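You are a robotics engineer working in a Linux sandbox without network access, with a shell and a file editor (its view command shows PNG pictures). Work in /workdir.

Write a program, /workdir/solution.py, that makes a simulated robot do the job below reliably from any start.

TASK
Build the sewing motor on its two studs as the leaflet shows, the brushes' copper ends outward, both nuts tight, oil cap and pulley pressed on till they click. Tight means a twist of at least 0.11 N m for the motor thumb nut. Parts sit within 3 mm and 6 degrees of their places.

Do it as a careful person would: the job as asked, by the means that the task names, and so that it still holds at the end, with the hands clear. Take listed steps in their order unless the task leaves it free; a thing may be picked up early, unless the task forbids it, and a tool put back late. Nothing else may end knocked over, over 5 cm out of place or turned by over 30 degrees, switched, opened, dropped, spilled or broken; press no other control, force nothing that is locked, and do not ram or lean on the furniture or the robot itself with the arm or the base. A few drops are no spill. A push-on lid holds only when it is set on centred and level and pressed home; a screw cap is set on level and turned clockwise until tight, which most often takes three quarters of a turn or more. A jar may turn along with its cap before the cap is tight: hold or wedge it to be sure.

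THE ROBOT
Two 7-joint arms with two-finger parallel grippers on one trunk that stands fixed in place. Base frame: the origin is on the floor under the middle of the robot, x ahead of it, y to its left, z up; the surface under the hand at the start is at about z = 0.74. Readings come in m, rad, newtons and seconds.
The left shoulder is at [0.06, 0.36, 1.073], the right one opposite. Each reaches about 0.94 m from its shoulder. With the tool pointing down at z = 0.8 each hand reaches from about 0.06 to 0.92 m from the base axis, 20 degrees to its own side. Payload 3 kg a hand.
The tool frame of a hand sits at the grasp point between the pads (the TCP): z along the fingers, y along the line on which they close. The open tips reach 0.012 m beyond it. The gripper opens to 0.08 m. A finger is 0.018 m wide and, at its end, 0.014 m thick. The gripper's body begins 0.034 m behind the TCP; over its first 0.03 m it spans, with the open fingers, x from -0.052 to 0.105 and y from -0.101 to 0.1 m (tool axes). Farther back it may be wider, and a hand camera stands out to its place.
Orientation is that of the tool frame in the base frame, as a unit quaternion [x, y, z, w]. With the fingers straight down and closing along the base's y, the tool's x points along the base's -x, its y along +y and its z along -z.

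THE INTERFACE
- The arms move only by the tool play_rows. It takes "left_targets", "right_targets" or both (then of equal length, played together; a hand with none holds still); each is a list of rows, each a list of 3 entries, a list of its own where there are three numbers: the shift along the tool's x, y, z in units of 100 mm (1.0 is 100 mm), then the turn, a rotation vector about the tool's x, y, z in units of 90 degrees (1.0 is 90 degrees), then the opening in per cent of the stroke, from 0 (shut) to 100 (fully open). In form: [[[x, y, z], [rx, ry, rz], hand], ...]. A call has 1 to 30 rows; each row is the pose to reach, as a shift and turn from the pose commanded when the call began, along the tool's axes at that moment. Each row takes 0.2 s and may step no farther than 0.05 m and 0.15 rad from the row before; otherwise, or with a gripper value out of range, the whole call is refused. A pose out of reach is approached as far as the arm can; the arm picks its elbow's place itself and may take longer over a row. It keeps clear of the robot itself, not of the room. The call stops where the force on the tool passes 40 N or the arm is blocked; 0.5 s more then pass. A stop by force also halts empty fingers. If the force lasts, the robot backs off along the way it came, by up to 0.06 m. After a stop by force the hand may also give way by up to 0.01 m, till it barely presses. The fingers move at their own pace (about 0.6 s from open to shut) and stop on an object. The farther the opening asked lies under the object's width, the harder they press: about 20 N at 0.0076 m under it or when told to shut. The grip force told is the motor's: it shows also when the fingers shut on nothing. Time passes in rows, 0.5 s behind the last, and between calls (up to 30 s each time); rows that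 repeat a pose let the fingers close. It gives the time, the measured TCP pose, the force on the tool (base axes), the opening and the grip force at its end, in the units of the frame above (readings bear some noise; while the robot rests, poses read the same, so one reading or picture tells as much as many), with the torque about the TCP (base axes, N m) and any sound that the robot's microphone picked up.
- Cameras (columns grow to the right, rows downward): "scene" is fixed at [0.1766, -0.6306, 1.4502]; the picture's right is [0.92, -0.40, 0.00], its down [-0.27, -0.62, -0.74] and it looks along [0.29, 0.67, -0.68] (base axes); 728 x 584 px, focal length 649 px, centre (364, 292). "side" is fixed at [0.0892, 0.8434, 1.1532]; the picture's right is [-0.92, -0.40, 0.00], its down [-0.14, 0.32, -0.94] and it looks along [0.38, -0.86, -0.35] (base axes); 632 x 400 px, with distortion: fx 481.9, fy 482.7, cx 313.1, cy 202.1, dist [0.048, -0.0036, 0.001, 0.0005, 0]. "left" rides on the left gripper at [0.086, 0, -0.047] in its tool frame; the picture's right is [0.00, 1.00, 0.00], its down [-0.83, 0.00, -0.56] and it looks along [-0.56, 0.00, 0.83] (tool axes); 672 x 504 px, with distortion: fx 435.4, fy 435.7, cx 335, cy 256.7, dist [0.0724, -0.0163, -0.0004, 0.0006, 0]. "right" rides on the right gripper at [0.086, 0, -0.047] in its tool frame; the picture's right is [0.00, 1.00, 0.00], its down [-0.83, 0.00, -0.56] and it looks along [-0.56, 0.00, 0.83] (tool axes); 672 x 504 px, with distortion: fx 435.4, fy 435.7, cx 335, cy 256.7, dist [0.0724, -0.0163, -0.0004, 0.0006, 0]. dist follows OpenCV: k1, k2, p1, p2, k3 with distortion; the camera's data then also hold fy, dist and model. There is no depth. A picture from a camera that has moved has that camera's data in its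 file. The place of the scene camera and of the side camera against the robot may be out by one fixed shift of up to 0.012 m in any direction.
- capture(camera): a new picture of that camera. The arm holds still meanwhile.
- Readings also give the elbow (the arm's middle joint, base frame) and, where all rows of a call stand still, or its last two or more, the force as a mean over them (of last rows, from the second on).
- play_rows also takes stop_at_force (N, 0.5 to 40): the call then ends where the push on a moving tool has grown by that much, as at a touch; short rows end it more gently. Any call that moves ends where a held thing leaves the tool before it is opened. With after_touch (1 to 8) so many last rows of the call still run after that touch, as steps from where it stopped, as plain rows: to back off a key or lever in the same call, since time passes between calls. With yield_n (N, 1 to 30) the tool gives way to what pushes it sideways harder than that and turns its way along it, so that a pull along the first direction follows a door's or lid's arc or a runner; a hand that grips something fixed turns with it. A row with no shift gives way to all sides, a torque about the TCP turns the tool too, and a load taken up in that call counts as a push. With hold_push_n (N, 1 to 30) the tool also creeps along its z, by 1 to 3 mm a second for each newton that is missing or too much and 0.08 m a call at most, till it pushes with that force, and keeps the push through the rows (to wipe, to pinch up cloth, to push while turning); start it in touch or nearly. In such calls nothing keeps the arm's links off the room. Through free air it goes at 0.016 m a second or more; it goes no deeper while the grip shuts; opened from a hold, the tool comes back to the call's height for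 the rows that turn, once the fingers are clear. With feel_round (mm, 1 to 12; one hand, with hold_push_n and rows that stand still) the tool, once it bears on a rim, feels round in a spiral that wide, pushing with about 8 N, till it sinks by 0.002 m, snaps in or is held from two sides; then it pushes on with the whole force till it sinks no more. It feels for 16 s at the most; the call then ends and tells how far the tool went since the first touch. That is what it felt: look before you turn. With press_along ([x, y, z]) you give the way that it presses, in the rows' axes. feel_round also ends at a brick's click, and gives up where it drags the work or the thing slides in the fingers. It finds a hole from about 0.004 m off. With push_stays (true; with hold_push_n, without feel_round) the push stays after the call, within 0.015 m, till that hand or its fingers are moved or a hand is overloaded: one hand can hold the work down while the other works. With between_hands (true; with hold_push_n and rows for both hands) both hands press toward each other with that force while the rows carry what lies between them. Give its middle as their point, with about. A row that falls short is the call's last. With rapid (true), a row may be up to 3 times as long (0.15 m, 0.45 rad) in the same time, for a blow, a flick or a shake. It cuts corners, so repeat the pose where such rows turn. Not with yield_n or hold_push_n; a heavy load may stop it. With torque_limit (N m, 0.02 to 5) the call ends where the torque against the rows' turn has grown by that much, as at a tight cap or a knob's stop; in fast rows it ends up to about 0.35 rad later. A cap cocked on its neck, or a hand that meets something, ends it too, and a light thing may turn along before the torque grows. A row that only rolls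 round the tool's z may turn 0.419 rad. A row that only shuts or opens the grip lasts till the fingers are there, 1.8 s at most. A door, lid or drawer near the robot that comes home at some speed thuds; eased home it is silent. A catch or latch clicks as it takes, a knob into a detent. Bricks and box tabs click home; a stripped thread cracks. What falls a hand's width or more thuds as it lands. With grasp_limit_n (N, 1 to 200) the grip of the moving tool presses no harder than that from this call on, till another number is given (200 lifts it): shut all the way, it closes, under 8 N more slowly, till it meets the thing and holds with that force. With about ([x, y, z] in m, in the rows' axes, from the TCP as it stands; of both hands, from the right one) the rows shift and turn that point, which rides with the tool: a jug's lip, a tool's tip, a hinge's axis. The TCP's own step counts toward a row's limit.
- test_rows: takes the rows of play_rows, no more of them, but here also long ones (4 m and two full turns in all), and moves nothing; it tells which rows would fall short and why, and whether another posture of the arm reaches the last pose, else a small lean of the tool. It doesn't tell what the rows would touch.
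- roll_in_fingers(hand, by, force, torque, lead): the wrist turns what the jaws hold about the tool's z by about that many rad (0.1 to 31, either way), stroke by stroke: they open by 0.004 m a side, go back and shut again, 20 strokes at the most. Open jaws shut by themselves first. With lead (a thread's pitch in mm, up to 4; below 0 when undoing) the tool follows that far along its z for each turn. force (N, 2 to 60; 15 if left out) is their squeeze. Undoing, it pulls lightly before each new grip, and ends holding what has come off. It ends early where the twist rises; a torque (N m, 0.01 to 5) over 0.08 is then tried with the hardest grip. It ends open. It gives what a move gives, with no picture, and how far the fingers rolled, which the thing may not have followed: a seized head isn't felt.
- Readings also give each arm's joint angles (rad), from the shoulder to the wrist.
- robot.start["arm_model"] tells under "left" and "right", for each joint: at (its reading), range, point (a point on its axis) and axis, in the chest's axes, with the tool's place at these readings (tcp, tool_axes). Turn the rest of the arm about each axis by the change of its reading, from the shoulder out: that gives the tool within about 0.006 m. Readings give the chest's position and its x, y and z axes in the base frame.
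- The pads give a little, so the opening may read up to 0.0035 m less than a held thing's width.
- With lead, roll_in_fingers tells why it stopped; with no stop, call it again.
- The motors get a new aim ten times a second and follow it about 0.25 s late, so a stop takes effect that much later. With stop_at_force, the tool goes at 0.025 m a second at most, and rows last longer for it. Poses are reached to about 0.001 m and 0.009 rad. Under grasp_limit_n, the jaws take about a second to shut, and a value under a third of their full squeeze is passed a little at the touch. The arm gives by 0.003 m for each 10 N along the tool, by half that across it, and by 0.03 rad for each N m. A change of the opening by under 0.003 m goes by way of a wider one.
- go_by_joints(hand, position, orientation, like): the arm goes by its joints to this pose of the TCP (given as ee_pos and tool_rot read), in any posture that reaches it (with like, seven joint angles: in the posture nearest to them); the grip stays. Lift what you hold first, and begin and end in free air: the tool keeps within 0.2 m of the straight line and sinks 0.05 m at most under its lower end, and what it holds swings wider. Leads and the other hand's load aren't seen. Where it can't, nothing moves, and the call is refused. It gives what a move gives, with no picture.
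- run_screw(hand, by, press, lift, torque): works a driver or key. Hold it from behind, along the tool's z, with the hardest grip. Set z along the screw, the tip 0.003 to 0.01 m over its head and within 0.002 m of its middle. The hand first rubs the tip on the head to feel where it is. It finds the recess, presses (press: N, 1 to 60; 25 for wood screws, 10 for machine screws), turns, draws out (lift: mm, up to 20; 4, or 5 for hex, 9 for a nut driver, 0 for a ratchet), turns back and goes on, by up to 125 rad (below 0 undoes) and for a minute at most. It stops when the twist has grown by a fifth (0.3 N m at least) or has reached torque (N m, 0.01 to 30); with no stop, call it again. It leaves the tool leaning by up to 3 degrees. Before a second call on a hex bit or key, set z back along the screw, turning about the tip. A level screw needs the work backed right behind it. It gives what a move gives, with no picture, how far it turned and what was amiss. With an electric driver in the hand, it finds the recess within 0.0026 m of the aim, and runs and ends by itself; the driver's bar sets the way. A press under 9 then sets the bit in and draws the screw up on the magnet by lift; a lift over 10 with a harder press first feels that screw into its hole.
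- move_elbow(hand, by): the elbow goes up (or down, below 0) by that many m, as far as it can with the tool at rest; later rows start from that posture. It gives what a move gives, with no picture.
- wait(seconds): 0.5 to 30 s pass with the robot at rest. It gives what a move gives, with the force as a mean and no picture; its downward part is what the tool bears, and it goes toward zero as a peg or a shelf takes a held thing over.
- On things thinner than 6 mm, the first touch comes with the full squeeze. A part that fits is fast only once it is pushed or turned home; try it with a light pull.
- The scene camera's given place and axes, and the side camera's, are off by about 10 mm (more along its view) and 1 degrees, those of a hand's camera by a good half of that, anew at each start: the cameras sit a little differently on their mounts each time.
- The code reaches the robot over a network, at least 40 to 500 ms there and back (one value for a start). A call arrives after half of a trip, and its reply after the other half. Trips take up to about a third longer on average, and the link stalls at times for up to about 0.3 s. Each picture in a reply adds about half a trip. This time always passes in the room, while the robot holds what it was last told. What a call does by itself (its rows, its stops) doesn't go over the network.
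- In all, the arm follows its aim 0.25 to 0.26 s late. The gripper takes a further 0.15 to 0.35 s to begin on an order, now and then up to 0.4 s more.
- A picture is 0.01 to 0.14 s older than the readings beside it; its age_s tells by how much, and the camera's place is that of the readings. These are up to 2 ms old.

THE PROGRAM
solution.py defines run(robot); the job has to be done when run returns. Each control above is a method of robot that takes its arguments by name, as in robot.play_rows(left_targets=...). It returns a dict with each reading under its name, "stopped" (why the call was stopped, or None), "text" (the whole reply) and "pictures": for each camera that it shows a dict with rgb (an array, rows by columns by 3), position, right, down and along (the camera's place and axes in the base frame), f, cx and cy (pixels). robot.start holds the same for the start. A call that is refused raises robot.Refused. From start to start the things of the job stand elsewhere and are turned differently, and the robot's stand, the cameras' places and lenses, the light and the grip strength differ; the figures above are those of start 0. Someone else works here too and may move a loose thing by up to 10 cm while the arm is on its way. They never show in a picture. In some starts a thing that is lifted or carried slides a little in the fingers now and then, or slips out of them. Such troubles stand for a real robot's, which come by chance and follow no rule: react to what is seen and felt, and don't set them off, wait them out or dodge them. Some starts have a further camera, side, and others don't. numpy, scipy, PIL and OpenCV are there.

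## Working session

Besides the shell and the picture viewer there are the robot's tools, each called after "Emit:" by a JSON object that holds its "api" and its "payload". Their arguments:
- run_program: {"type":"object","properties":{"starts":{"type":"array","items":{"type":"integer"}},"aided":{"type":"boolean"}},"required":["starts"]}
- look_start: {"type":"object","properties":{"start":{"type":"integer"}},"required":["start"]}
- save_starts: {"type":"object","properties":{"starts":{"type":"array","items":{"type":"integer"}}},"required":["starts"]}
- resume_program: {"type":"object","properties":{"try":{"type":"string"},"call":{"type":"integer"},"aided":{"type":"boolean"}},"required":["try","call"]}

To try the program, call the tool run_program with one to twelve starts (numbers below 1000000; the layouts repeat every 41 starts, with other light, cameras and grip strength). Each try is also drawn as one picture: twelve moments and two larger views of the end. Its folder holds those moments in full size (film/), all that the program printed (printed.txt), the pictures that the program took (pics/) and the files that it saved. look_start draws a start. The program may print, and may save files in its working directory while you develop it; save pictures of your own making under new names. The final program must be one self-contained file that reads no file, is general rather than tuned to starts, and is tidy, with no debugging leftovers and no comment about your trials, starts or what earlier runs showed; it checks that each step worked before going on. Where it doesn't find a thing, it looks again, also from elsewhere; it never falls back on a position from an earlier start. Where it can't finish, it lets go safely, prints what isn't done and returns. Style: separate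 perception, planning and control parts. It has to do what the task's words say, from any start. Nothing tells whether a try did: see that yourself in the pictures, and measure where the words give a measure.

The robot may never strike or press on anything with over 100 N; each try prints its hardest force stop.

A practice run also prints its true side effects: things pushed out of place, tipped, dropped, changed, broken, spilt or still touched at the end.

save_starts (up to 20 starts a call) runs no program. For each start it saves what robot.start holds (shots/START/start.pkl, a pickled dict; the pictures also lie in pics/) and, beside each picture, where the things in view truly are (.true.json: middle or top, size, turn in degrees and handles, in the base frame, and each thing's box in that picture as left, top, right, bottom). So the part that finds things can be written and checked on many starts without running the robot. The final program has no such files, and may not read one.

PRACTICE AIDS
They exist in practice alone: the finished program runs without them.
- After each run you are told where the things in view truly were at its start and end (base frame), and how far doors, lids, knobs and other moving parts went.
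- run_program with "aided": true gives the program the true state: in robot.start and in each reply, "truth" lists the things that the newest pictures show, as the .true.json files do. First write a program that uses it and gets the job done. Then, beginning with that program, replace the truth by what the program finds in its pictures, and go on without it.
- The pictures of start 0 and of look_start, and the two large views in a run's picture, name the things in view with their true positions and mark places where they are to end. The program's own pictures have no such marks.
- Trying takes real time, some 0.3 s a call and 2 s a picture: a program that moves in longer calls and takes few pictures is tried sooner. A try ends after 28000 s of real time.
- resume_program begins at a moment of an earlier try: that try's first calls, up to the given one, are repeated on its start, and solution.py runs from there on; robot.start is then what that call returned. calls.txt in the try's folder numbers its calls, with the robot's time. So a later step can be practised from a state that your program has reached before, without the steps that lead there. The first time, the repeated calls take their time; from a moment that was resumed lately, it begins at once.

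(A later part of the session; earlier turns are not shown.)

```bash
cd /workdir; cat src/k_arm.py src/m_bench.py
```

```text
# ======================================================================================
# Control: one arm
# ======================================================================================

class Load:
    """What a hand holds: its kind, its pose in the tool frame, and the width between the pads."""

    def __init__(self, kind, in_hand, width):
        self.kind, self.shape, self.in_hand, self.width = kind, kind.shape, in_hand, width


class Arm:
    """Moves one arm, and keeps its last readings, the pose it was told (aim) and what it holds.

    While the hand is close to something, way_out has the opening and the pose that take it clear again.
    """

    def __init__(self, robot, side):
        self.robot, self.side = robot, side
        self.chain = Chain(robot.start["arm_model"][side], np.array(robot.start["chest position"]))
        self.camera = Camera(side)
        self.load = self.way_out = None
        self.parked = False
        self.heard = ""
        self.missed = []
        self.read(robot.start)
        self.aim = self.pose
        self.opening = min(self.width, FULL_OPENING)

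    def read(self, reply):
        self.pose = frame(reply[self.side + "_ee_pos"], Rotation.from_quat(reply[self.side + "_tool_rot"]).as_matrix())
        self.joints = np.array(reply[self.side + "_joint angles"])
        self.force = np.array(reply.get(self.side + "_mean force", reply[self.side + "_force"]))
        self.width = reply[self.side + "_width"]
        self.stopped = reply.get("stopped")
        self.heard += "".join(line for line in reply.get("text", "").splitlines() if line.startswith("heard"))

    def check_load(self):
        if self.load and self.width < 0.002:
            kind, self.load = self.load.kind, None
            raise Slipped("the %s slipped out" % kind.name, self.pose[:3, 3])

    @property
    def span(self):
        """The opening to reckon with for clearance."""
        return self.width if self.load else self.opening

    @property
    def load_points(self):
        return apply(self.load.in_hand, self.load.shape.points) if self.load else None

    def play(self, rows, **options):
        """Plays rows of (pose, opening); True if they all ran."""
        base = inverse(self.aim)
        targets = [[list((base @ pose)[:3, 3] / 0.1), list(turn_vector((base @ pose)[:3, :3]) / (np.pi / 2)),
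                    float(np.clip(100 * opening / FULL_OPENING, 0, 100))] for pose, opening in rows]
        path = [self.aim] + [pose for pose, _ in rows]
        try:
            self.read(self.robot.play_rows(**{self.side + "_targets": targets}, **options))
        except self.robot.Refused as refusal:
            raise Trouble("the %s arm refused a move: %s" % (self.side, refusal))
        self.aim, self.opening = rows[-1]
        self.parked = False
        if self.stopped:
            self.aim = nearest_on(path, self.pose)
        distance, angle = gap_between(self.aim, self.pose)
        astray = np.linalg.norm(self.force) < 4 and (distance > 0.004 or angle > 0.03)
        if astray:
            self.aim = self.pose
        self.check_load()
        return not (self.stopped or astray)

    def move(self, target, pace=0.045, rest=0, opening=None, **options):
        """Goes straight to target in rows of pace metres, then rests for some rows; True if it got there."""
        opening = self.opening if opening is None else opening
        distance, angle = gap_between(self.aim, target)
        line = line_between(self.aim, target, int(max(1, np.ceil(distance / pace), np.ceil(angle / 0.14))))
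        rows = [(pose, opening) for pose in line] + [(target, opening)] * rest
        return all(self.play(rows[k:k + 30], **options) for k in range(0, len(rows), 30))

    def go(self, target, **options):
        if not self.move(target, **options):
            raise Trouble("the %s arm didn't get there (%s)" % (self.side, self.stopped or "out of reach"))

    def settle(self, by, play):
        """Shifts the tool sideways till its reading has changed by that much, within play.

        The arm lands a little off its aim and doesn't follow very short steps, so it tries anew by way of longer ones.
        """
        place = self.pose[:3, 3] + by
        bias = 0.5 * (self.aim - self.pose)[:3, 3]
        for _ in range(24):
            miss = (place - self.pose[:3, 3]) * [1, 1, 0]
            if np.linalg.norm(miss) < play or np.linalg.norm(self.force) > 3:
                return
            goal = frame([*(place + bias)[:2], self.aim[2, 3]], self.aim[:3, :3])
            self.play([(shifted(goal, Z * 0.003), self.opening), (goal, self.opening)], stop_at_force=4)
            bias = np.clip(bias + 0.5 * (place - self.pose[:3, 3]), -0.8 * MM, 0.8 * MM)

    def grip(self, opening):
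        if opening > 0:
            self.load = None
        self.play([(self.aim, opening)])

    def wait(self, seconds=0.5):
        self.read(self.robot.wait(seconds=seconds))
        self.check_load()

    def withdraw(self):
        """Takes the hand clear of what it was working on."""
        if self.way_out:
            opening, pose = self.way_out
            if not self.load and abs(self.opening - opening) > 1e-4:
                self.grip(opening)
            self.way_out = None
            self.move(pose, pace=0.015)

    def swing(self, pose, joints, splits=2):
        """Goes by the joints; where the robot doesn't take that, in halves, and at last in straight pieces."""
        try:
            self.read(self.robot.go_by_joints(hand=self.side, position=list(pose[:3, 3]), like=list(joints),
                                              orientation=list(Rotation.from_matrix(pose[:3, :3]).as_quat())))
        except self.robot.Refused:
            if not splits:
                self.go(pose)
                return
            middle = (self.joints + joints) / 2
            self.swing(self.chain.tools(middle[None])[0], middle, splits - 1)
            self.swing(pose, joints, splits - 1)
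            return
        self.parked = False
        self.aim = self.pose if self.stopped else pose
        self.check_load()
        if self.stopped:
            raise Trouble("the %s arm was stopped on its way (%s)" % (self.side, self.stopped))

    def travel(self, room, goal, posture, opening=None):
        """Goes to goal by a route that keeps clear of the room; empty fingers end at the given opening."""
        if opening is not None and opening < self.opening - 1e-4:
            self.grip(opening)
        try:
            for pose, joints in plan_route(room, self, goal, posture):
                self.go(pose) if joints is None else self.swing(pose, joints)
        except Slipped:
            raise
        except Trouble:
            self.missed.append(goal)
            raise
        if opening is not None and opening > self.opening + 1e-4:
            self.grip(opening)

    def park(self, room):
        """Swings out to its own side, where the other arm doesn't come."""
        if not self.parked:
            places = [room.parking(self.chain.side) - Y * self.chain.side * inward for inward in (0, 0.07)]
            poses = [frame(place, grip_axes(heading * DEG)) for place in places for heading in range(0, 360, 45)]
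            found = first_clear(room, self, poses, 2 * (np.arange(len(poses)) // 8))
            if not found:
                raise Trouble("no place to park the %s arm" % self.side)
            self.travel(room, *found[1:])
            self.parked = True

    def look(self):
        """A picture, once the arm has come to rest."""
        self.wait()
        picture = self.robot.capture(camera=self.side)["pictures"][self.side]
        return View(picture, self.camera, self.pose[:3, 3], self.width)


# ======================================================================================
# The job: looking round
# ======================================================================================

SWEEP = [(-0.09, 0.33), (0.1, 0.33), (0.1, 0.11), (-0.09, 0.11)]
ANY_HEADING = np.arange(4) * np.pi / 2


class Bench:
    """The two arms and what is known of the room; it takes the looks that keep this true."""

    def __init__(self, robot):
        self.arms = [Arm(robot, side) for side in ("left", "right")]
        self.room = Room()
        self.motor = None
        self.refuted = []

    def make_way_for(self, arm):
        for other in self.arms:
            if other is not arm and self.room.board is not None:
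                other.park(self.room)

    def see(self, point, distance, headings=ANY_HEADING, slant=0.0, arm=None):
        """Views of point: one, by the given arm or the one that is placed best, or none if no arm gets there."""
        for _ in range(3):
            looks = [(look[0] + 1.5 * looker.parked, looker, look[1:]) for looker in ([arm] if arm else self.arms)
                     if (look := plan_look(self.room, looker, point, distance, headings, slant))]
            if not looks:
                break
            _, looker, goal = min(looks, key=lambda look: look[0])
            try:
                self.make_way_for(looker)
                looker.travel(self.room, *goal, None if looker.load else FULL_OPENING)
                return [looker.look()]
            except Slipped:
                raise
            except Trouble as trouble:
                print(trouble)
        return []

    def sweep(self, arm, heading=0.0, slant=0.0):
        """Views that cover the arm's half of the board and the table round it."""
        return [view for x, y in SWEEP for view in
                self.see(apply(self.room.board, [x, y * arm.chain.side, 0]), 0.33, [heading, heading + np.pi], slant, arm)]

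    def circle(self, base, arm):
        """Close views of the base from four sides."""
        return [view for k in range(4) for view in
                self.see(base.middle, 0.21, [yaw_of(base.pose) + (25 + 90 * k) * DEG], CAMERA_PITCH, arm)]

    def survey(self, heading=0.0):
        """Finds the board, the base and the parts, and how the hand cameras sit."""
        room = self.room = Room()
        for arm in self.arms:
            arm.camera = Camera(arm.side)
            arm.move(shifted(arm.aim, Z * (1.14 - arm.aim[2, 3])))
        high = [view for arm in self.arms for view in
                self.see(np.array([0.52, 0.2 * arm.chain.side, BOARD_Z]), 0.54, [np.pi + heading], 8 * DEG, arm)]
        room.board = find_board(high)
        balance_colours(high)
        base = find_base(room, high) or find_base(room, [view for arm in self.arms for view in self.sweep(arm, heading + np.pi / 2)])
        if base is None:
            raise Trouble("the motor's base isn't in sight")
        base = Part(BASE, upright([*base.pose[:2, 3], BOARD_Z], yaw_of(base.pose)))
        room.parts, wide, close = [base], [], []
        for arm in self.arms:
            wide += self.sweep(arm, heading)
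            close += self.circle(base, arm)
        calibrate(high + wide + close, [base])
        if any(sum(edge_merit([view], base) > 0.3 for view in close if view.camera is arm.camera) < 2 for arm in self.arms):
            raise Trouble("the views of the base don't agree")
        del close
        room.board = find_board(wide)
        balance_colours(wide)
        room.parts += find_pegged(room, wide)
        room.stand = room.parts[-1]
        room.leaflet = find_leaflet(high + wide, room.board)
        self.motor = Motor(base)
        room.parts += find_parts(room, wide, LOOSE, room.parts)

    def loose(self, kind=None):
        """The known parts that still have to be fitted."""
        return [part for part in self.room.parts if part.kind in PINCHES and part not in self.motor.parts and kind in (None, part.kind)]

    def refresh(self, views):
        """Forgets the loose parts that the views don't bear out, and finds those that are missing."""
        room = self.room
        for part in self.loose():
            near = seen_in(views, part.middle, part.shape.radius)
            if near and not part.on_peg and refit(near, part, 0.003, screens_for(room, part)).merit < LIKELY:
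                room.parts.remove(part)
        wanted = [step.kind for step in STEPS[len(self.motor.parts) - 1:]]
        for part in self.loose():
            if part.kind in wanted:
                wanted.remove(part.kind)
        phantoms = [part for part in self.refuted if sum(overlap(part, other) for other in self.refuted) > 1]
        room.parts += find_parts(room, views, wanted, room.parts + phantoms)

    def refute(self, part):
        """Forgets a part that a close look didn't bear out (on a peg: three such looks), and looks round its place."""
        self.refuted.append(part)
        if not part.on_peg or self.refuted.count(part) > 2:
            self.room.parts.remove(part)
            self.look_near(part.middle)

    def look_near(self, place):
        """Looks over the ground round a place where a part was last."""
        self.refresh(self.see(np.array([*place[:2], BOARD_Z]), 0.32))

    def look_everywhere(self, turn_number):
        """Looks over the whole bench, from other sides each time."""
        heading, slant = [(90, 0), (45, 22), (135, 22), (0, 0)][turn_number % 4]
        self.refresh([view for arm in sorted(self.arms, key=lambda arm: arm.parked) for view in self.sweep(arm, heading * DEG, slant * DEG)])

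    def find_motor(self, arm):
        """Makes sure where the motor stands, looking from farther off."""
        motor = self.motor
        for distance, bearing in ((0.26, 60), (0.36, 150), (0.36, 100)):
            headings = yaw_of(motor.base.pose) + np.array([bearing, bearing + 180]) * DEG
            for view in self.see(motor.base.middle, distance, headings, 25 * DEG, arm):
                if measure_motor(view, motor, arm.load):
                    return
                known, base = motor.base.pose, find_base(self.room, [view], self.loose() + held_part(view, arm.load))
                if base:
                    motor.move_to(upright([*base.pose[:2, 3], BOARD_Z], yaw_of(turned_like(base, known))))
                    if measure_motor(view, motor, arm.load):
                        return
                    motor.move_to(known)
        raise Trouble("the motor isn't in sight")

    def inspect(self, arm, step, view=None):
        """A step's part as it sits on the motor: as the given view shows it, or from the sides if that leaves a doubt."""
        seat, found = self.motor.seat(step), []
        sides = (side for bearing in (90, -90) for side in
                 self.see(apply(seat, step.kind.shape.middle), 0.17, [yaw_of(seat) + bearing * DEG], 35 * DEG, arm))
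        for view in itertools.chain(filter(None, [view]), sides):
            measure_motor(view, self.motor)
            found.append(measure_seated(view, self.motor, step))
            if found[-1].merit > 0.3 and self.motor.is_home(found[-1], step):
                return found[-1]
        return max(found, key=lambda part: part.merit, default=Part(step.kind, seat))
```

```bash
cd /workdir; cat src/i_grip.py
```

```text
# ======================================================================================
# Planning: how to take a part, and where to set it down
# ======================================================================================

HOVER = 0.05


class Pinch:
    """Two opposite faces that the fingers may close on, and the places of touch midway between them (part frame)."""

    def __init__(self, azimuth, width, along, heights, cost=0):
        self.azimuth, self.width, self.cost = azimuth * DEG, width * MM, cost
        self.across = turn(Z * self.azimuth) @ Y
        self.touch = apply(upright((0, 0, 0), self.azimuth), MM * np.array([(x, 0, z) for x in along for z in heights]))


def all_round(width, *bands, azimuths=range(0, 180, 15), cost=0):
    heights = np.concatenate([np.arange(low, high + 0.1) for low, high in bands])
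    return [Pinch(azimuth, width, [0], heights, cost) for azimuth in azimuths]


def flats_and_ends(along, flats, ends):
    return [Pinch(0, 53.8, along, flats)] + all_round(67.8, ends, azimuths=range(50, 131, 20))


# The first pinch of a kind is the one by which it is fitted; for round parts they all are alike.
PINCHES = {BUSH: all_round(15.9, (0.7, 12.7)), WICK: all_round(28, (0.4, 6.4)), FAN: all_round(39.6, (0.3, 7.3)),
           WASHER: all_round(15.9, (0.2, 3.2)), CAP: all_round(33.8, (0.4, 7.4)), SLEEVE: all_round(11.7, (0.4, 9.4)),
           NUT: all_round(17.8, (5, 12.8)), PULLEY: all_round(21.9, (0, 2), (10, 14)),
           ARMATURE: all_round(33.8, (40, 62)) + all_round(6.2, (82, 100), azimuths=[0], cost=6) + all_round(6.2, (102, 120), azimuths=[0], cost=9),
           PLATE: flats_and_ends((-3, 0, 3), (0.5, 2, 4, 6), (0.5, 15.5)),
           FIELD: flats_and_ends((-8, -4, 0, 4, 8), range(12, 41, 4), (12, 41)),
           SHIELD: flats_and_ends((-8, -4, 0, 4, 8), (19.5, 22, 24.5), (4, 24)),
           BRUSH: [Pinch(0, 15.7, (-2.8, -1, 1, 2.8), (3.5, 5.5, 7.5, 9.5, 11.5)), Pinch(90, 5.8, (-4, -2, 0, 2, 4), range(1, 12, 2))]}


class Hold:
    """How the tool sits on a part (in the part's frame), the width between the pads, and how the part is to be set down."""

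    def __init__(self, tool, width, cost=0.0, down=None, askew=False):
        self.tool, self.width, self.cost, self.down, self.askew = tool, width, cost, down, askew


class Stop:
    """A tool pose to go to, the pose from which it is approached (hover), and the arm's posture there."""

    def __init__(self, index, pose, hover, posture, opening, cost):
        self.index, self.pose, self.hover, self.posture, self.opening, self.cost = index, pose, hover, posture, opening, cost


class Transfer:
    """One arm takes a part; it then fits it, or (with put) sets it down at the pose down."""

    def __init__(self, arm, part, hold, pick, put=None, down=None):
        self.arm, self.part, self.hold, self.pick, self.put, self.down = arm, part, hold, pick, put, down


def squared(part):
    """A part's pose; that of a round one turned about its axis so that its y is level."""
    if part.kind.period or tilt_of(part.pose) % np.pi < 0.5 * DEG:
        return part.pose
    return part.pose @ upright((0, 0, 0), np.arctan2(-part.pose[2, 1], -part.pose[2, 0]))


def stops(room, arm, poses, hovers, costs, widths, ignore=(), load=None):
    """Those of the poses that the arm reaches and that leave room for open fingers, roughly the best first."""
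    poses, hovers = np.array(poses), np.array(hovers)
    costs = costs + dislike(arm, hovers)
    for width in set(widths):
        alike = np.flatnonzero(np.array(widths) == width)
        costs[alike[room.fixed_gap(poses[alike], hand_boxes(width + 4 * MM)) < 0.8 * MM]] = np.inf
    usable = np.flatnonzero(np.isfinite(costs))
    if not len(usable):
        return
    Q, effort = arm.chain.postures(poses[usable], arm.joints)
    waiting = []
    for k in np.argsort(effort + costs[usable])[:np.isfinite(effort).sum()]:
        index, cost = usable[k], effort[k] + costs[usable[k]]
        while waiting and waiting[0].cost <= cost:
            yield waiting.pop(0)
        path = np.array([poses[index], *line_between(poses[index], hovers[index], 4)])
        gaps = {}
        for opening in np.minimum(widths[index] + np.array([14, 9, 4.5]) * MM, FULL_OPENING):
            if room.fixed_gap(path, hand_boxes(opening)).min() > 0.8 * MM:
                gaps[opening] = min(room.parts_gap(path, hand_boxes(opening, load), ignore).min(), (opening - widths[index]) / 2)
                if gaps[opening] > 4.4 * MM:
                    break
        opening = max(gaps, key=gaps.get, default=None)
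        if opening and gaps[opening] > 1 * MM:
            postures, ok = arm.chain.follows(path, Q[k])
            if ok.all() and room.arm_gap(arm.chain, postures[[0, -1]], ignore).min() > 0:
                tight = 0.6 * max(0, 5 - gaps[opening] / MM)
                waiting = sorted(waiting + [Stop(index, poses[index], hovers[index], postures[-1], opening, cost + tight)],
                                 key=lambda stop: stop.cost)
    yield from waiting


def picks(room, arm, part, holds, ignore=()):
    poses = [squared(part) @ hold.tool for hold in holds]
    return stops(room, arm, poses, [pose @ frame(Z * -HOVER) for pose in poses], [hold.cost for hold in holds],
                 [hold.width for hold in holds], [part, *ignore])


def fitting_holds(step, on_peg=True):
    """The holds by which a part can be fitted: straight from above."""
    pinches = PINCHES[step.kind][:1] if step.kind.period else [pinch for pinch in PINCHES[step.kind] if not pinch.cost]
    tips = step.tips if on_peg else max(step.tips, 1.2 * MM)
    return [Hold(frame(Z * (tips + FINGER_TIP), grip_axes(pinch.azimuth + half)) @ frame(X * -step.lead), step.width or pinch.width)
            for pinch in pinches for half in (0, np.pi)]


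def seat_stops(room, arm, motor, step):
    """For the two headings along the studs' line (seat frame: 0 or half a turn): how the arm gets to the seat, if at all."""
    found = {}
    for half, hold in enumerate(fitting_holds(step)[:2]):
        pose = motor.seat(step) @ hold.tool
        pose[2, 3] = max(pose[2, 3], LOWEST_BETWEEN_STUDS)
        hover = pose.copy()
        hover[2, 3] = STUD_TOP + step.tips + FINGER_TIP + 0.027
        stop = next(stops(room, arm, [pose], [hover], [0], [hold.width], motor.parts), None)
        if stop and step.kind is NUT:
            rolled = np.array([pose @ upright((0, 0, 0), roll) for roll in np.linspace(-STROKE, STROKE, 5) / 2])
            postures, ok = arm.chain.follows(rolled, stop.posture)
            clear = room.hand_gap(rolled, stop.opening, ignore=motor.parts).min() > 0.002
            stop = stop if ok.all() and clear and room.arm_gap(arm.chain, postures, motor.parts).min() > 0 else None
        if stop:
            found[half] = stop
    return found


def plan_seating(room, arm, motor, step):
    """How an arm gets to a step's seat with what it holds: the half turn (0 or 1) and the stop."""
    seats = seat_stops(room, arm, motor, step)
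    if step.kind is BRUSH and arm.load:
        seats = {half: stop for half, stop in seats.items() if (arm.load.in_hand[0, 0] < 0) == half}
    if not seats:
        raise Trouble("the %s arm doesn't reach the motor" % arm.side)
    return min(seats.items(), key=lambda seat: seat[1].cost)


def plan_fitting(room, seats, step, part, ignore=(), most=np.inf):
    """The best way to take a part so that it can go straight to its seat; seats has each arm's seat_stops."""
    if tilt_of(part.pose) > 50 * DEG:
        return None
    plans = []
    for arm, reached in seats.items():
        holds = [hold for k, hold in enumerate(fitting_holds(step, part.on_peg)) if reached and (step.kind is not BRUSH or k in reached)]
        pick = next(picks(room, arm, part, holds, ignore), None) if holds else None
        if pick and pick.cost < most:
            cost = pick.cost + min(stop.cost for stop in reached.values()) + 0.7 * arm.parked
            plans.append((cost, Transfer(arm, part, holds[pick.index], pick)))
    return min(plans, key=lambda plan: plan[0], default=(0, None))[1]


def rightings(part, pinch):
    """How a part may be turned about a pinch to be set down: upright, or on its side if it is upside down.

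    It may be let go somewhat short of that, to settle by itself. Gives pairs of its axes when set down and a cost.
    """
    up = squared(part)[2, :3]
    angle = np.arctan2(np.cross(up, Z) @ pinch.across, up[2])
    shorts = (0,) if part.kind is ARMATURE else (0, 7, 14, 21)
    if abs(angle) < 135 * DEG:
        return [(turn(pinch.across * np.sign(angle) * short * DEG), short / 5) for short in shorts]
    sides = [side for side in (1, -1) for rest in part.kind.rests if abs(rest[2, 2]) < 0.5
             and (not part.kind.period or turn(pinch.across * side * np.pi / 2)[2] @ rest[2] > 0.9)]
    return [(turn(pinch.across * side * (90 + short) * DEG), short / 7) for side in sides for short in shorts]


def levelled(R):
    """The axes that a part takes when it is let go on level ground."""
    axis = R[:, 2]
    return swing(axis, axis * ([0, 0, 1] if abs(axis[2]) > 0.7 else [1, 1, 0])) @ R


def seat_pads(room, part, pinch, width, axes, down, lift):
    """Where the pads cover most of a pinch while the tips clear the ground, both as the part lies and as it is set down."""
    pose, centre = squared(part), pinch.touch.mean(0)
    grid = np.array(list(itertools.product(np.arange(-8, 8.1, 1), [0], np.arange(-20, 2, 0.5)))) * MM
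    touch = ((pinch.touch - centre) @ axes)[None] - grid[:, None]
    covered = (np.abs(touch[..., 0]) < 7.5 * MM) & (touch[..., 2] > -4 * MM) & (touch[..., 2] < FINGER_TIP - 0.6 * MM)
    spans = [np.where(covered, touch[..., k], -1).max(1) - np.where(covered, touch[..., k], 1).min(1) for k in (0, 2)]
    span = np.where(covered.any(1), np.hypot(*spans), 0)
    tips = centre + (grid[:, None] + box_corners(hand_boxes(width + 6 * MM)[:1])) @ axes.T
    clear = (room.headroom(apply(pose, tips)).min(1) > 1.0 * MM) & ((tips @ down[2]).min(1) + lift > (part.shape.points @ down[2]).min() + 0.6 * MM)
    merit = np.where(clear & (span > 3 * MM), np.minimum(span, 0.012) - 0.25 * np.abs(grid[:, 0]) - 0.05 * np.abs(grid[:, 2] + 0.004), -1)
    k = merit.argmax()
    return frame(centre + axes @ grid[k], axes), 250 * (0.012 - merit[k]) if merit[k] > 0 else np.inf


def shifting_holds(room, part, righting, askew):
    """The holds by which a part can be set down elsewhere: as it lies, or (righting) standing better than that.

    With askew, the fingers meet the part at a slant, as they have to in tight places.
    """
    holds, R = [], squared(part)[:3, :3]
    in_stand = righting and part.kind is ARMATURE
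    skews = [(0, 0)]
    if askew:
        skews = [(12, 0), (-12, 0)] + [(0, a) for a in (15, -15, 30, -30) if part.kind is BRUSH or abs(R[2, 2]) < 0.5]
    leans = (0, -14, 20) if askew else (0, 15, -12, -20, -29, 30, 39, 47)
    as_it_lies = [(levelled(R), 0)] + [(R, 4)] * bool(8 * DEG < tilt_of(R) < 25 * DEG)
    for pinch, (roll, twist), sign in itertools.product(PINCHES[part.kind], np.array(skews) * DEG, (1, -1)):
        y = sign * pinch.across
        level = abs(R[2] @ y)
        if level > (0.47 if part.kind.period or abs(R[2, 2]) > 0.5 else 0.03):
            continue
        z = unit(-R[2] + (R[2] @ y) * y)
        square = np.c_[np.cross(y, z), y, z] @ turn(Z * twist) @ turn(X * roll)
        width = pinch.width + min(np.ptp(part.shape.points @ z), 0.016) * np.sin(abs(roll)) + 0.016 * np.sin(abs(twist))
        for lean in np.array(leans) * DEG:
            axes = square @ turn(Y * lean)
            for down, cost in rightings(part, pinch) if righting else as_it_lies:
                put_lean = np.arctan2((down @ axes)[2, 0], -(down @ axes)[2, 2])
                if -(50 if in_stand else 30.5) * DEG < put_lean < (79 if in_stand else 48.5) * DEG:
                    tool, grip_cost = seat_pads(room, part, pinch, width, axes, down, STAND_DEPTH if in_stand else 0)
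                    cost += grip_cost + pinch.cost + 2 * (lean ** 2 + put_lean ** 2 + level) + 4 * abs(twist)
                    if cost < np.inf and box_gap(hand_boxes(width)[3:], apply(inverse(tool), part.shape.points)) > 0.003:
                        holds.append(Hold(tool, width, cost, down, askew))
    return holds


def free_spots(room, part, motor, arms):
    """A few places on the board with room round them, within easy reach of the arms."""
    x, y = np.meshgrid(*[np.arange(0.05 - half, half - 0.045, 0.02) for half in BOARD_HALF])
    spots = apply(room.board, np.c_[x.ravel(), y.ravel(), 0 * x.ravel()])
    cost = 2 * np.linalg.norm(spots - motor.base.middle, axis=1) + 25 * np.maximum(0.13 - room.leaflet_gap(spots), 0)
    for other in room.parts:
        gap = np.linalg.norm((spots - other.middle)[:, :2], axis=1) - other.footprint - part.footprint
        wanted = 0.11 if other.top > BOARD_Z + 0.06 else 0.05
        cost += np.where(gap < 0.015, np.inf, 40 * np.maximum(wanted - gap, 0))
    for arm in arms:
        cost += 20 * np.maximum(np.abs(np.linalg.norm((spots - arm.chain.pivots[0])[:, :2], axis=1) - 0.54) - 0.12, 0)
    chosen = []
    for spot in spots[np.argsort(cost)[:np.isfinite(cost).sum()]]:
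        if len(chosen) < 4 and all(np.linalg.norm(spot - other) > 0.05 for other in chosen):
            chosen.append(spot)
    return chosen


def plan_put(room, arm, part, hold, spots, then=lambda down: True, ignore=()):
    """Where to set down a part that is held so: (stop, the part's pose there) or None; then has to agree to that pose."""
    yaws = np.arange(0, 360, 30) * DEG
    if part.kind is ARMATURE and tilt_of(hold.down) < 50 * DEG:
        downs = [upright(room.stand.pose[:3, 3] + Z * (room.stand.shape.high[2] - STAND_DEPTH), yaw) for yaw in yaws]
    else:
        downs = [room.rest_pose(part.shape, turn(Z * yaw) @ hold.down, spot) for spot in spots for yaw in yaws]
    lowest = apply(downs[0] @ hold.tool, box_corners(hand_boxes(hold.width + 14 * MM)))[:, 2].min() - BOARD_Z
    poses = [shifted(down @ hold.tool, Z * np.clip(0.001 - lowest, 0.0005, 0.008)) for down in downs]
    options = stops(room, arm, poses, [shifted(pose, Z * 0.04) for pose in poses], 0.4 * (np.arange(len(poses)) // len(yaws)),
                    [hold.width] * len(poses), [part, *ignore])
    for stop in itertools.islice(options, 4):
        if then(downs[stop.index]):
            return stop, downs[stop.index]
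    return None


def plan_unloading(room, arm, motor, hold=None):
    """Where to set down what an arm holds: turned as hold has it if that can be, else much as it hangs in an upright hand."""
    load = arm.load
    part = Part(load.kind, arm.pose @ load.in_hand)
    spots = free_spots(room, part, motor, [arm])
    for down in ([hold.down] if hold else []) + [levelled(grip_axes(0, lean * DEG) @ load.in_hand[:3, :3]) for lean in (0, 30, -20)]:
        put = plan_put(room, arm, part, Hold(inverse(load.in_hand), load.width + 1.2 * MM, down=down), spots) if spots else None
        if put:
            return put
    raise Trouble("no place to set down the %s" % load.kind.name)


def plan_shift(room, arms, motor, part, righting, askew=False, fitters=(), then=lambda down: True, ignore=()):
    """A way to take a part and set it down with room round it (the armature, when it is righted: in its stand)."""
    holds = shifting_holds(room, part, righting, askew)
    streams = [zip(picks(room, arm, part, holds, ignore), itertools.repeat(arm)) for arm in arms] if holds else []
    for pick, arm in itertools.islice(heapq.merge(*streams, key=lambda option: option[0].cost), 12):
        spots = free_spots(room, part, motor, [arm] if arm in fitters else [arm, *fitters[:1]])
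        put = plan_put(room, arm, part, holds[pick.index], spots, then, ignore) if spots else None
        if put:
            return Transfer(arm, part, holds[pick.index], pick, *put)
    return None


def plan_step(room, arms, motor, step, parts):
    """The next transfer towards fitting one of the parts: straight to its seat, else to a better place, else clearing a neighbour away."""
    seats = {arm: seat_stops(room, arm, motor, step) for arm in arms}
    fitters = [arm for arm in arms if seats[arm]]
    if not fitters:
        raise Trouble("no arm reaches the motor")

    def shift(part, ignore=()):
        def can_go_on(down):
            there = Part(part.kind, settled(room, part.shape, down))
            if tilt_of(down) < 50 * DEG:
                return plan_fitting(room, seats, step, there, [part])
            return plan_shift(room, arms, motor, there, True, fitters=fitters, ignore=[part])

        ways = [(True, False)] * bool(tilt_of(part.pose) > 50 * DEG) + [(False, False), (False, True)]
        return first(plan_shift(room, arms, motor, part, righting, askew, fitters, can_go_on, ignore) for righting, askew in ways)

    def clearing(part):
        near = sorted((other for other in room.parts if other is not part and other.kind in PINCHES and other not in motor.parts
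                       and not other.on_peg), key=lambda other: np.linalg.norm(other.middle - part.middle) - other.shape.radius)
        return first(plan_shift(room, arms, motor, other, False, askew) for other in near[:3]
                     if plan_fitting(room, seats, step, part, [other]) or shift(part, [other]) for askew in (False, True))

    parts = sorted(parts, key=lambda part: -part.merit)
    easy, any_way = (functools.partial(plan_fitting, room, seats, step, most=most) for most in (5.5, np.inf))
    plan = first(way(part) for way in (easy, shift, any_way, clearing) for part in parts)
    if plan is None:
        raise Trouble("no way to take the %s" % step.kind.name, parts[0].middle)
    return plan


def first(options):
    return next(filter(None, options), None)


def settled(room, shape, down):
    """How a shape that is let go at a slant will come to lie."""
    return down if tilt_of(down) < 0.5 * DEG else room.rest_pose(shape, levelled(down[:3, :3]), apply(down, shape.middle))
```

```bash
cd /workdir; cat src/e3_track.py dev/hooks.py dev/lg.sh dev/x3.py dev/build.sh
```

```text
# ======================================================================================
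# Perception: keeping track of what is known
# ======================================================================================

GRIPPED_SPREAD = np.array([1.5 * MM, 0.2 * MM, 0.05 * MM, 0.05 * DEG, 0.05 * DEG, 0.1 * DEG])
SEATED_SPREAD = np.array([0.3 * MM, 0.3 * MM, 3 * MM, 2 * DEG, 2 * DEG, 2 * DEG])
SLID_SPREAD = np.array([5 * MM, 0.2 * MM, 3 * MM, 0.2 * DEG, 8 * DEG, 0.3 * DEG])
LEANING_SPREAD = np.array([4 * MM, 4 * MM, 0.1 * MM, 4 * DEG, 4 * DEG, 0.1 * DEG])
SHAFT_END = Kind("shaft end", [Lathe([(0, 108, 0), (3.1, 108, 0), (3.1, 120.6), (1.9, 122), (0, 122)])], ["steel"])


def screens_for(room, part):
    """The parts that may hide some of this one."""
    return [other for other in room.parts if other is not part
            and np.linalg.norm(other.middle - part.middle) < other.shape.radius + part.shape.radius + 0.03]


def refit(views, part, reach, screens=(), spread=FLAT_SPREAD):
    """The part, at its own height, where the views show it within reach of its known place; with the merit of that."""
    near = sorted(seen_in(views, part.middle), key=lambda view: -view.scale_at(part.middle))[:3] or views[:1]
    pose = shifted(part.pose, slid(near[0], part.shape, part.pose, reach)[1] - part.middle) if reach else part.pose
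    found = Part(part.kind, fit(near, part.shape, pose, spread, screens=screens))
    found.merit, found.on_peg = merit_of(near, found, screens), part.on_peg
    return found


def find_base(room, views, known=()):
    """The motor's base, from single views whose cameras need not be calibrated."""
    found = []
    for spot, view in likely_spots(BASE, busy_spots(room, views, known))[:10]:
        found += filter(None, [best_at(room, [view], BASE, spot, view, [])])
        if any(sighting.merit > SURE for sighting in found):
            break
    return max((sighting for sighting in found if sighting.merit > LIKELY), key=lambda sighting: sighting.merit, default=None)


def find_pegged(room, views):
    """The parts on the board's own pegs; the board's pose is made to suit them."""
    places = np.array([place for _, place in PEGS]) * MM
    parts = [refit(views, Part(kind, room.board @ frame(place), on_peg=True), 0.006) for (kind, _), place in zip(PEGS, places)]
    seen = apply(inverse(room.board), [part.pose[:3, 3] for part in parts])
    good = np.array([part.merit > 0.35 for part in parts]) & (np.linalg.norm(seen - places, axis=1) < 0.008)
    if good.sum() >= 3:
        a, b = places[good] - places[good].mean(0), seen[good] - seen[good].mean(0)
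        change = upright((0, 0, 0), np.arctan2(np.cross(a, b)[:, 2].sum(), np.sum(a[:, :2] * b[:, :2])))
        room.board = room.board @ shifted(change, (seen[good].mean(0) - apply(change, places[good].mean(0))) * [1, 1, 0])
    return [part if ok else Part(part.kind, room.board @ frame(place), on_peg=True) for part, place, ok in zip(parts, places, good)]


def resight(room, view, part):
    """A part as a close view shows it. It may turn out to be a look-alike, or to lie another way; None if it isn't there."""
    screens = screens_for(room, part)
    if part.kind is ARMATURE and part.on_peg:
        pivot = room.stand.pose[:3, 3] + Z * room.stand.shape.high[2]
        leans = [0 * X] + [turn(Z * bearing) @ X * lean for lean in (3 * DEG, 6 * DEG) for bearing in np.arange(0, 6.2, np.pi / 4)]
        poses = [frame(pivot, turn(lean)) @ frame(Z * -STAND_DEPTH) for lean in leans]
        poses.sort(key=lambda pose: -Outline(view, part.shape.sketch(apply(inverse(pose), view.eye))).slide(pose, 2)[1])
        found = [refit([view], Part(ARMATURE, pose, on_peg=True), 0, spread=LEANING_SPREAD) for pose in poses[:4]]
    elif part.on_peg:
        found = [refit([view], part, 0.005, screens)]
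    else:
        found = [part.again(view, screens)] if isinstance(part, Sighting) else []
        if part.shape.radius < SMALL or not found or found[0].merit < SURE:
            found += [best_at(room, [view], kind, part.middle, view, screens, 0.014) for kind in look_alikes(part.kind)]
    return max((sighting for sighting in found if sighting and sighting.merit > 0.3), key=lambda sighting: sighting.merit, default=None)


def slide_between(shape, A, B):
    """How far a shape's middle shifts and its axis turns from one pose to another."""
    return np.linalg.norm(apply(A, shape.middle) - apply(B, shape.middle)), np.arccos(np.clip(A[:3, 2] @ B[:3, 2], -1, 1))


def slid_across(view, kind, in_hand, axes, screens=()):
    """A held part's pose in the tool frame, moved along the first of the axes to where the view shows it."""
    starts = [shifted(view.tool @ in_hand, axes[:, 0] * x * MM) for x in (0, -1.3, 1.3)]
    found = [Part(kind, fit([view], kind.shape, start, GRIPPED_SPREAD, axes, screens)) for start in starts]
    return inverse(view.tool) @ max(found, key=lambda part: edge_merit([view], part, screens)).pose


def measure_gripped(view, part, askew):
    """How a part that has just been gripped, and still lies on the ground, sits in the tool frame."""
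    in_hand = inverse(view.tool) @ part.pose
    if askew:
        return in_hand
    across = inverse(in_hand)[:3, 1]
    if part.kind.period:
        across = across * [1, 1, 0] if abs(across[2]) < 0.5 else across
        square = np.eye(3)[np.abs(across).argmax()] * np.sign(across[np.abs(across).argmax()])
        across = square if across @ square > np.cos(8 * DEG) else across
    else:
        across = across * [1, 1, 0]
    middle = apply(in_hand, part.shape.middle)
    R = swing(in_hand[:3, :3] @ across, Y) @ in_hand[:3, :3]
    in_hand = frame(middle * [1, 0, 1] - R @ part.shape.middle, R)
    level = np.c_[np.cross(view.tool[:3, 1], Z), view.tool[:3, 1], Z]
    return slid_across(view, part.kind, in_hand, level)


def measure_load(view, load, screens=()):
    """How a held part sits in the tool frame: as before, unless the view shows that it has slid."""
    def rated(in_hand):
        return edge_merit([view], Part(load.kind, view.tool @ in_hand), screens), in_hand

    def fitted(start):
        pose = fit([view], load.shape, view.tool @ start, SLID_SPREAD, view.tool[:3, :3], screens, (6, 4, 3, 2))
        return rated(inverse(view.tool) @ pose)

    kept = rated(load.in_hand)
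    if kept[0] > 0.55:
        return load.in_hand
    starts = [frame([x, 0, z], turn(Y * pitch * DEG)) @ load.in_hand
              for x in np.arange(-6, 6.1, 2) * MM for z in np.arange(-2, 10.1, 2) * MM for pitch in (-16, -8, 0, 8, 16)]
    edges = Outline.of(view, load.shape, view.tool @ load.in_hand, screens, 120)
    starts.sort(key=lambda start: -edges.slide(view.tool @ start, 2)[1])
    merit, in_hand = max(map(fitted, [load.in_hand] + starts[:5]), key=lambda result: result[0])
    moved = np.linalg.norm(edges.placed(view.tool @ in_hand)[0] - edges.placed(view.tool @ load.in_hand)[0], axis=1)
    if merit < max(kept[0] + 0.12, 0.3) or moved.mean() < 1.5:
        return load.in_hand
    across = rated(slid_across(view, load.kind, load.in_hand, view.tool[:3, :3], screens))
    return across[1] if moved.mean() < 4 and across[0] > merit - 0.06 else in_hand


def held_part(view, load):
    return [Part(load.kind, view.tool @ load.in_hand)] if load else []


def measure_motor(view, motor, load=None):
    """Sets the motor to where a view shows its base; False if the view doesn't show it near its known place."""
    screens = [part for part in motor.parts[1:] if part.shape.radius > 0.016] + held_part(view, load)
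    found = [refit([view], motor.base, reach, screens) for reach in (0, 0.012)]
    merit, _, base = max((edge_merit([view], base, screens), -k, base) for k, base in enumerate(found))
    if merit > 0.3:
        motor.move_to(frame([*base.pose[:2, 3], BOARD_Z], turn(Z * yaw_of(base.pose))))
    return merit > 0.3


def measure_plate(view, motor, load):
    """Sets the brush plate, which has play on the studs, to where a view shows it."""
    plate = motor.last(PLATE)
    found = refit([view], plate, 0, [motor.base] + held_part(view, load))
    if found.merit > 0.3 and gap_between(found.pose, plate.pose)[0] < 0.002:
        plate.pose = found.pose


def measure_shaft(view, motor, load=None):
    """Sets the armature's lean to where a view shows the end of its shaft."""
    armature = motor.last(ARMATURE)
    foot = motor.base.pose @ frame(Z * 27 * MM)
    end = refit([view], Part(SHAFT_END, foot), 0.0025, held_part(view, load))
    if end.merit > 0.3 and gap_between(end.pose, foot)[0] < 0.0035:
        armature.pose = frame(foot[:3, 3], swing(Z, end.middle - foot[:3, 3]) @ foot[:3, :3])


def measure_seated(view, motor, step):
    """The part of a step, as a view shows it at or over its seat."""
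    seat = motor.way_in(step)
    rises = [0, *np.arange(2 * MM, min(step.entry - seat[2, 3], 0.04) + 2 * MM, 2.5 * MM)]
    found = [Part(step.kind, shifted(seat, Z * rise)) for rise in rises]
    found[1:] = sorted(found[1:], key=lambda part: -Outline.of(view, part.shape, part.pose, most=120).slide(part.pose, 3)[1])[:3]
    found = [refit([view], part, 0, motor.parts, SEATED_SPREAD) for part in found]
    return max(found, key=lambda part: part.merit + 0.04 * (part is found[0]))


# ---------------------------------------------------------------- development hooks
import pickle, time, os, traceback, sys, builtins
cv2.setNumThreads(1)
np.set_printoptions(precision=2, suppress=True, linewidth=220)
G = globals()
class D:
    calls = 0; clock = 0; truth = []; looks = 0; tag = ''; bench = None; last = None; t0 = time.time(); limit = 6000
def print(*a):
    with open('log.txt', 'a') as f: builtins.print('[%4d %4.0f]' % (D.calls, D.clock), *a, file=f)
def _named():
    out = {}
    for k, v in G.items():
        if isinstance(v, type) and v.__module__ == D.__module__: out[k] = v
        if isinstance(v, Kind):
            out[k] = v; out[k + '.shape'] = v.shape
        if k in ('UP', 'DOWN', 'ON_X', 'ON_X_TOO', 'ON_Y'): out[k] = v
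    return out
def dump(obj, path):
    ids = {id(v): k for k, v in _named().items()}
    class P(pickle.Pickler):
        def persistent_id(s, o): return 'robot' if isinstance(o, Spy) else ids.get(id(o))
    with open(path, 'wb') as f: P(f).dump(obj)
def undump(path, robot=None):
    names = dict(_named(), robot=robot)
    class U(pickle.Unpickler):
        def persistent_load(s, k): return names[k]
    return U(open(path, 'rb')).load()
class Spy:
    def __init__(s, r): s.r = r; s.start = r.start; s.Refused = r.Refused
    def __getattr__(s, n):
        f = getattr(s.r, n)
        def g(**k):
            D.calls += 1
            if time.time() - D.t0 > D.limit: print('REAL TIME OUT'); raise SystemExit
            try: r = f(**k)
            except s.Refused as e:
                print('REFUSED', n, e, {a: np.array(b) for a, b in k.items() if a in ('position', 'orientation', 'like')}); raise
            D.clock = r.get('clock', D.clock)
            if 'left_width' in r: D.last = r
            if r.get('truth'): D.truth = r['truth']
            extra = [l for l in r['text'].split('\n') if l and not l.startswith(('left', 'right', 'chest', 'clock', 'stopped', 'truth', 'taken', 'head pan')) and n != 'capture']
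            h = k.get('hand') or ('left' if 'left_targets' in k else 'right')
            if 'torque_limit' in k:
                if r.get('stopped') or k['torque_limit'] > 0.08 or len(k[h + '_targets']) != 10:
                    print('    ~ limit %.3f rows %d' % (k['torque_limit'], len(k[h + '_targets'])), (r.get('stopped') or 'ran')[:18], 'w%.1f' % (1e3 * r[h + '_width']), 'g%.1f' % r[h + '_grasp_force'], 'T', np.array(r[h + '_wrist_torque']), 'F', np.array(r[h + '_force']), *extra, [(mm(t['centre'])[2], t.get('yaw')) for t in D.truth if 'nut' in t['name'] and np.linalg.norm(np.array(t['centre']) - r[h + '_ee_pos']) < 0.03])
            elif r.get('stopped') or extra:
                print('    .', n, 'z%.1f' % (1e3 * (r[h + '_ee_pos'][2] - BOARD_Z)), 'F', np.array(r[h + '_force']), 'T', np.array(r[h + '_wrist_torque']), (r.get('stopped') or '')[:150].replace('the commanded pose now', '').replace('the force on the tool changed by as much as was asked', 'FORCE')[:110], *extra)
            return r
        return g
def wrapf(owner, name, before=None, after=None):
    f = owner[name] if isinstance(owner, dict) else getattr(owner, name)
    def g(*a, **k):
        if before: before(*a, **k)
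        r = f(*a, **k)
        if after: after(r, *a, **k)
        return r
    owner.__setitem__(name, g) if isinstance(owner, dict) else setattr(owner, name, g)
def mm(v): return np.round(np.array(v) * 1e3, 1)
def lean(T): return np.arctan2(T[2, 0], -T[2, 2]) / DEG
def terr(part):
    key = {'thumb nut': 'nut', 'upper shield': 'upper end', 'motor base': 'lower end', 'oil wick': 'wick'}.get(part.kind.name, part.kind.name)
    c = [t for t in D.truth if key in t['name']]
    if not c: return ''
    t = min(c, key=lambda t: np.linalg.norm(t['centre'] - part.middle))
    return 'truth-%s tilt%d' % (mm(t['centre'] - part.middle), t['tilt'])
def desc(p): return 'None' if p is None else '%s at %s tilt %.0f yaw %.0f m%.2f %s' % (p.kind.name, mm(p.middle - Z * BOARD_Z), tilt_of(p.pose) / DEG, yaw_of(p.pose) / DEG, p.merit, terr(p))
def saved_look(v, arm):
    D.looks += 1; os.makedirs('looks', exist_ok=True)
    b = D.bench
    dump(dict(png=cv2.imencode('.png', v.rgb)[1], f={k: x for k, x in v.__dict__.items() if k not in ('rgb', 'usable')}, load=arm.load, room=b.room, motor=b.motor, truth=D.truth, tag=D.tag, aim=arm.aim), 'looks/%04d.pkl' % D.calls)
wrapf(Arm, 'look', after=saved_look)
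wrapf(Bench, '__init__', before=lambda s, r: setattr(D, 'bench', s))
wrapf(Bench, 'survey', after=lambda r, s, *a: [print('  found', desc(p)) for p in s.room.parts if not p.on_peg])
wrapf(Bench, 'refresh', after=lambda r, s, v: print('  refresh', len(v), 'views:', [(p.kind.name, round(p.merit, 2)) for p in s.loose() if not p.on_peg]))
def at_attempt(s, step):
    D.tag = step.name; os.makedirs('state', exist_ok=True); dump(s.bench, 'state/%d.pkl' % D.calls); print('==', step.name, 'real %.0f' % (time.time() - D.t0))
wrapf(Builder, 'attempt', before=at_attempt)
wrapf(G, 'plan_step', after=lambda p, *a: print('  plan', p.arm.side, p.part.kind.name, 'lean %.0f head %.0f c%.1f open+%.0f' % (lean(p.pick.pose), yaw_of(p.pick.pose) / DEG, p.pick.cost, 1e3 * (p.pick.opening - p.hold.width)), 'SKEW' * p.hold.askew, 'PUT lean %.0f tilt %.0f at %s' % (lean(p.put.pose), tilt_of(p.down) / DEG, mm(p.down[:2, 3])) if p.put else ''))
wrapf(G, 'resight', after=lambda r, room, v, p, *a: print('  resight', desc(r), 'moved', mm(r.middle - p.middle) if r else ''))
wrapf(G, 'measure_gripped', after=lambda r, v, p, *a: print('  gripped w%.1f' % (v.opening * 1e3), 'in hand', mm(r[:3, 3]), 'vs', mm((inverse(v.tool) @ p.pose)[:3, 3]), 'm%.2f' % edge_merit([v], Part(p.kind, v.tool @ r)), 'grip', D.last[v.camera.side + '_grasp_force'], terr(Part(p.kind, v.tool @ r))))
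wrapf(G, 'measure_load', after=lambda r, v, l, sc=(): print('  load m%.2f' % edge_merit([v], Part(l.kind, v.tool @ r), sc), 'w%.1f' % (v.opening * 1e3), '' if r is l.in_hand else 'SLID %s %.1f deg' % (mm(apply(r, l.shape.middle) - apply(l.in_hand, l.shape.middle)), slide_between(l.shape, r, l.in_hand)[1] / DEG), terr(Part(l.kind, v.tool @ r))))
wrapf(Builder, 'sight_motor', after=lambda r, s, arm, st: print('  miss(tool)', mm(r[0] @ arm.aim[:3, :3])[:2], 'z%.1f' % mm(arm.pose[2, 3] - BOARD_Z), 'pose-aim', mm((arm.pose - arm.aim)[:3, 3] @ arm.aim[:3, :3]), 'base', mm(s.motor.base.pose[:2, 3]), '%.2f' % (yaw_of(s.motor.base.pose) / DEG), 'm%.2f' % D.base_merit, '' if r[1] else 'UNSEEN', 'F', arm.force))
def _base_merit(r, v, m, load=None): D.base_merit = edge_merit([v], m.base, [p for p in m.parts[1:] if p.shape.radius > 0.016] + held_part(v, load))
wrapf(G, 'measure_motor', after=_base_merit)
for n in ('find_motor', 'look_near', 'look_everywhere', 'refute'): wrapf(Bench, n, before=lambda *a, n=n: print('  >', n))
for n in ('press_down', 'uncover', 'set_down'): wrapf(Builder, n, before=lambda *a, n=n: print('  >', n))
def guarded(owner, name):
    f = getattr(owner, name)
    def g(*a, **k):
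        try: return f(*a, **k)
        except Trouble: raise
        except Exception:
            print('BUG', traceback.format_exc()); raise Trouble('bug')
    setattr(owner, name, g)
for n in ('attempt', 'recover', 'uncover'): guarded(Builder, n)
guarded(Bench, 'look_everywhere')
def _push(arm, height, *a, f=Builder.push_home, **k):
    n = D.calls; r = f(arm, height, *a, **k); print('  pushed', r, 'in', D.calls - n, 'short %.1f' % mm(arm.pose[2, 3] - height), 'F', arm.force); return r
Builder.push_home = staticmethod(_push)
wrapf(G, 'measure_seated', after=lambda r, v, m, st: print('  seated', desc(r), 'off', mm(r.pose[:3, 3] - m.seat(st)[:3, 3])))
def _settle(s, by, play, f=Arm.settle):
    n, place = D.calls, s.pose[:3, 3] + by; f(s, by, play)
    if D.calls > n: print('  settled in %d: left' % (D.calls - n), mm((place - s.pose[:3, 3]) @ s.aim[:3, :3])[:2])
Arm.settle = _settle
_run = run
def run(robot):
    t0 = time.time(); spy = Spy(robot)
    try:
        if robot.start['clock'] > 0:
            d, n = open('/workdir/dev/resume.txt').read().split()[:2]
            D.calls = int(n); D.bench = bench = undump('/workdir/runs/%s/state/%s.pkl' % (d, n), spy)
            if 'experiment' in G: experiment(bench)
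            else: build(bench)
        else: _run(spy)
    except (Exception, SystemExit): print(traceback.format_exc())
    print('END real %.0f cpu %.0f' % (time.time() - t0, time.process_time()))
    try: final_looks(spy)
    except (Exception, SystemExit): print(traceback.format_exc())
    builtins.print(open('log.txt').read().split('] END')[0].split('\n')[-2][:150])
def final_looks(spy):
    D.limit += 600
    if not spy.start.get('truth'): return
    seen = {}
    for c in spy.start['pictures']:
        for t in spy.capture(camera=c).get('truth', []): seen[t['name'], tuple(t['centre'])] = t
    b = D.bench.motor.base.pose
    for t in sorted(seen.values(), key=lambda t: t['centre'][2]): print('  true', t['name'], mm(apply(inverse(b), t['centre'])), 'tilt', t['tilt'], 'yaw %.0f' % wrap(t['yaw'] - yaw_of(b) / DEG, 360))
#!/bin/bash
# lg.sh RUN from to [width]: log lines of calls from..to
f=$(ls -d /workdir/runs/$1* | tail -1)/log.txt
awk -v a=$2 -v b=$3 '{ if (match($0,/^\[ *[0-9]+/)) n=substr($0,2,RLENGTH-1)+0; if (n>=a && n<=b) print }' $f | sed -e 's/stopped ([a-z]* hand): //' -e 's/  */ /g' -e 's/\[ /[/g' -e 's/ \]/]/g' -e 's/ T \[[^]]*\]//' -e 's/FORCE.*measured one/FORCE/' -e 's/play_rows //' -e 's/ (the readings are from.*//'| cut -c1-${4:-170}
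def more_twist(r, self, arm, step, height):
    middle = arm.aim; start = middle @ upright((0, 0, 0), -STROKE / 2)
    if not any('nut' in t['name'] and np.linalg.norm(np.array(t['centre']) - middle[:3, 3]) < 0.03 for t in D.truth): return
    for twist, pace in ((0.15, 5), (0.15, 10), (0.18, 10), (0.22, 10), (0.3, 20), (0.5, 20)):
        back = line_between(arm.aim, start, 5)
        arm.play([(arm.aim, NUT_OPENING)] + [(pose, NUT_OPENING) for pose in back] + [(start, NUT_OPENING), (start, 0)])
        angle = min(100, pace * 8) * DEG
        arm.play([(pose, 0) for pose in line_between(arm.aim, start @ upright(Z * 0.0008, angle), round(angle / pace / DEG))], torque_limit=twist)
    arm.grip(NUT_OPENING); arm.move(middle)
def all_cameras(self, arm, step, height):
    for c in list(arm.robot.start['pictures']): arm.robot.capture(camera=c)
    print('  truth has', [t['name'] for t in D.truth])
wrapf(Builder, 'screw_down', before=all_cameras, after=more_twist)
#!/bin/bash
# build.sh [dev [extra.py]] : concatenates src (and the hooks) into solution.py
cd /workdir; cat src/*.py > solution.py
if [ "$1" = dev ]; then cat dev/hooks.py $2 >> solution.py; fi
python -c "import ast;ast.parse(open('solution.py').read())" && wc -l solution.py
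```

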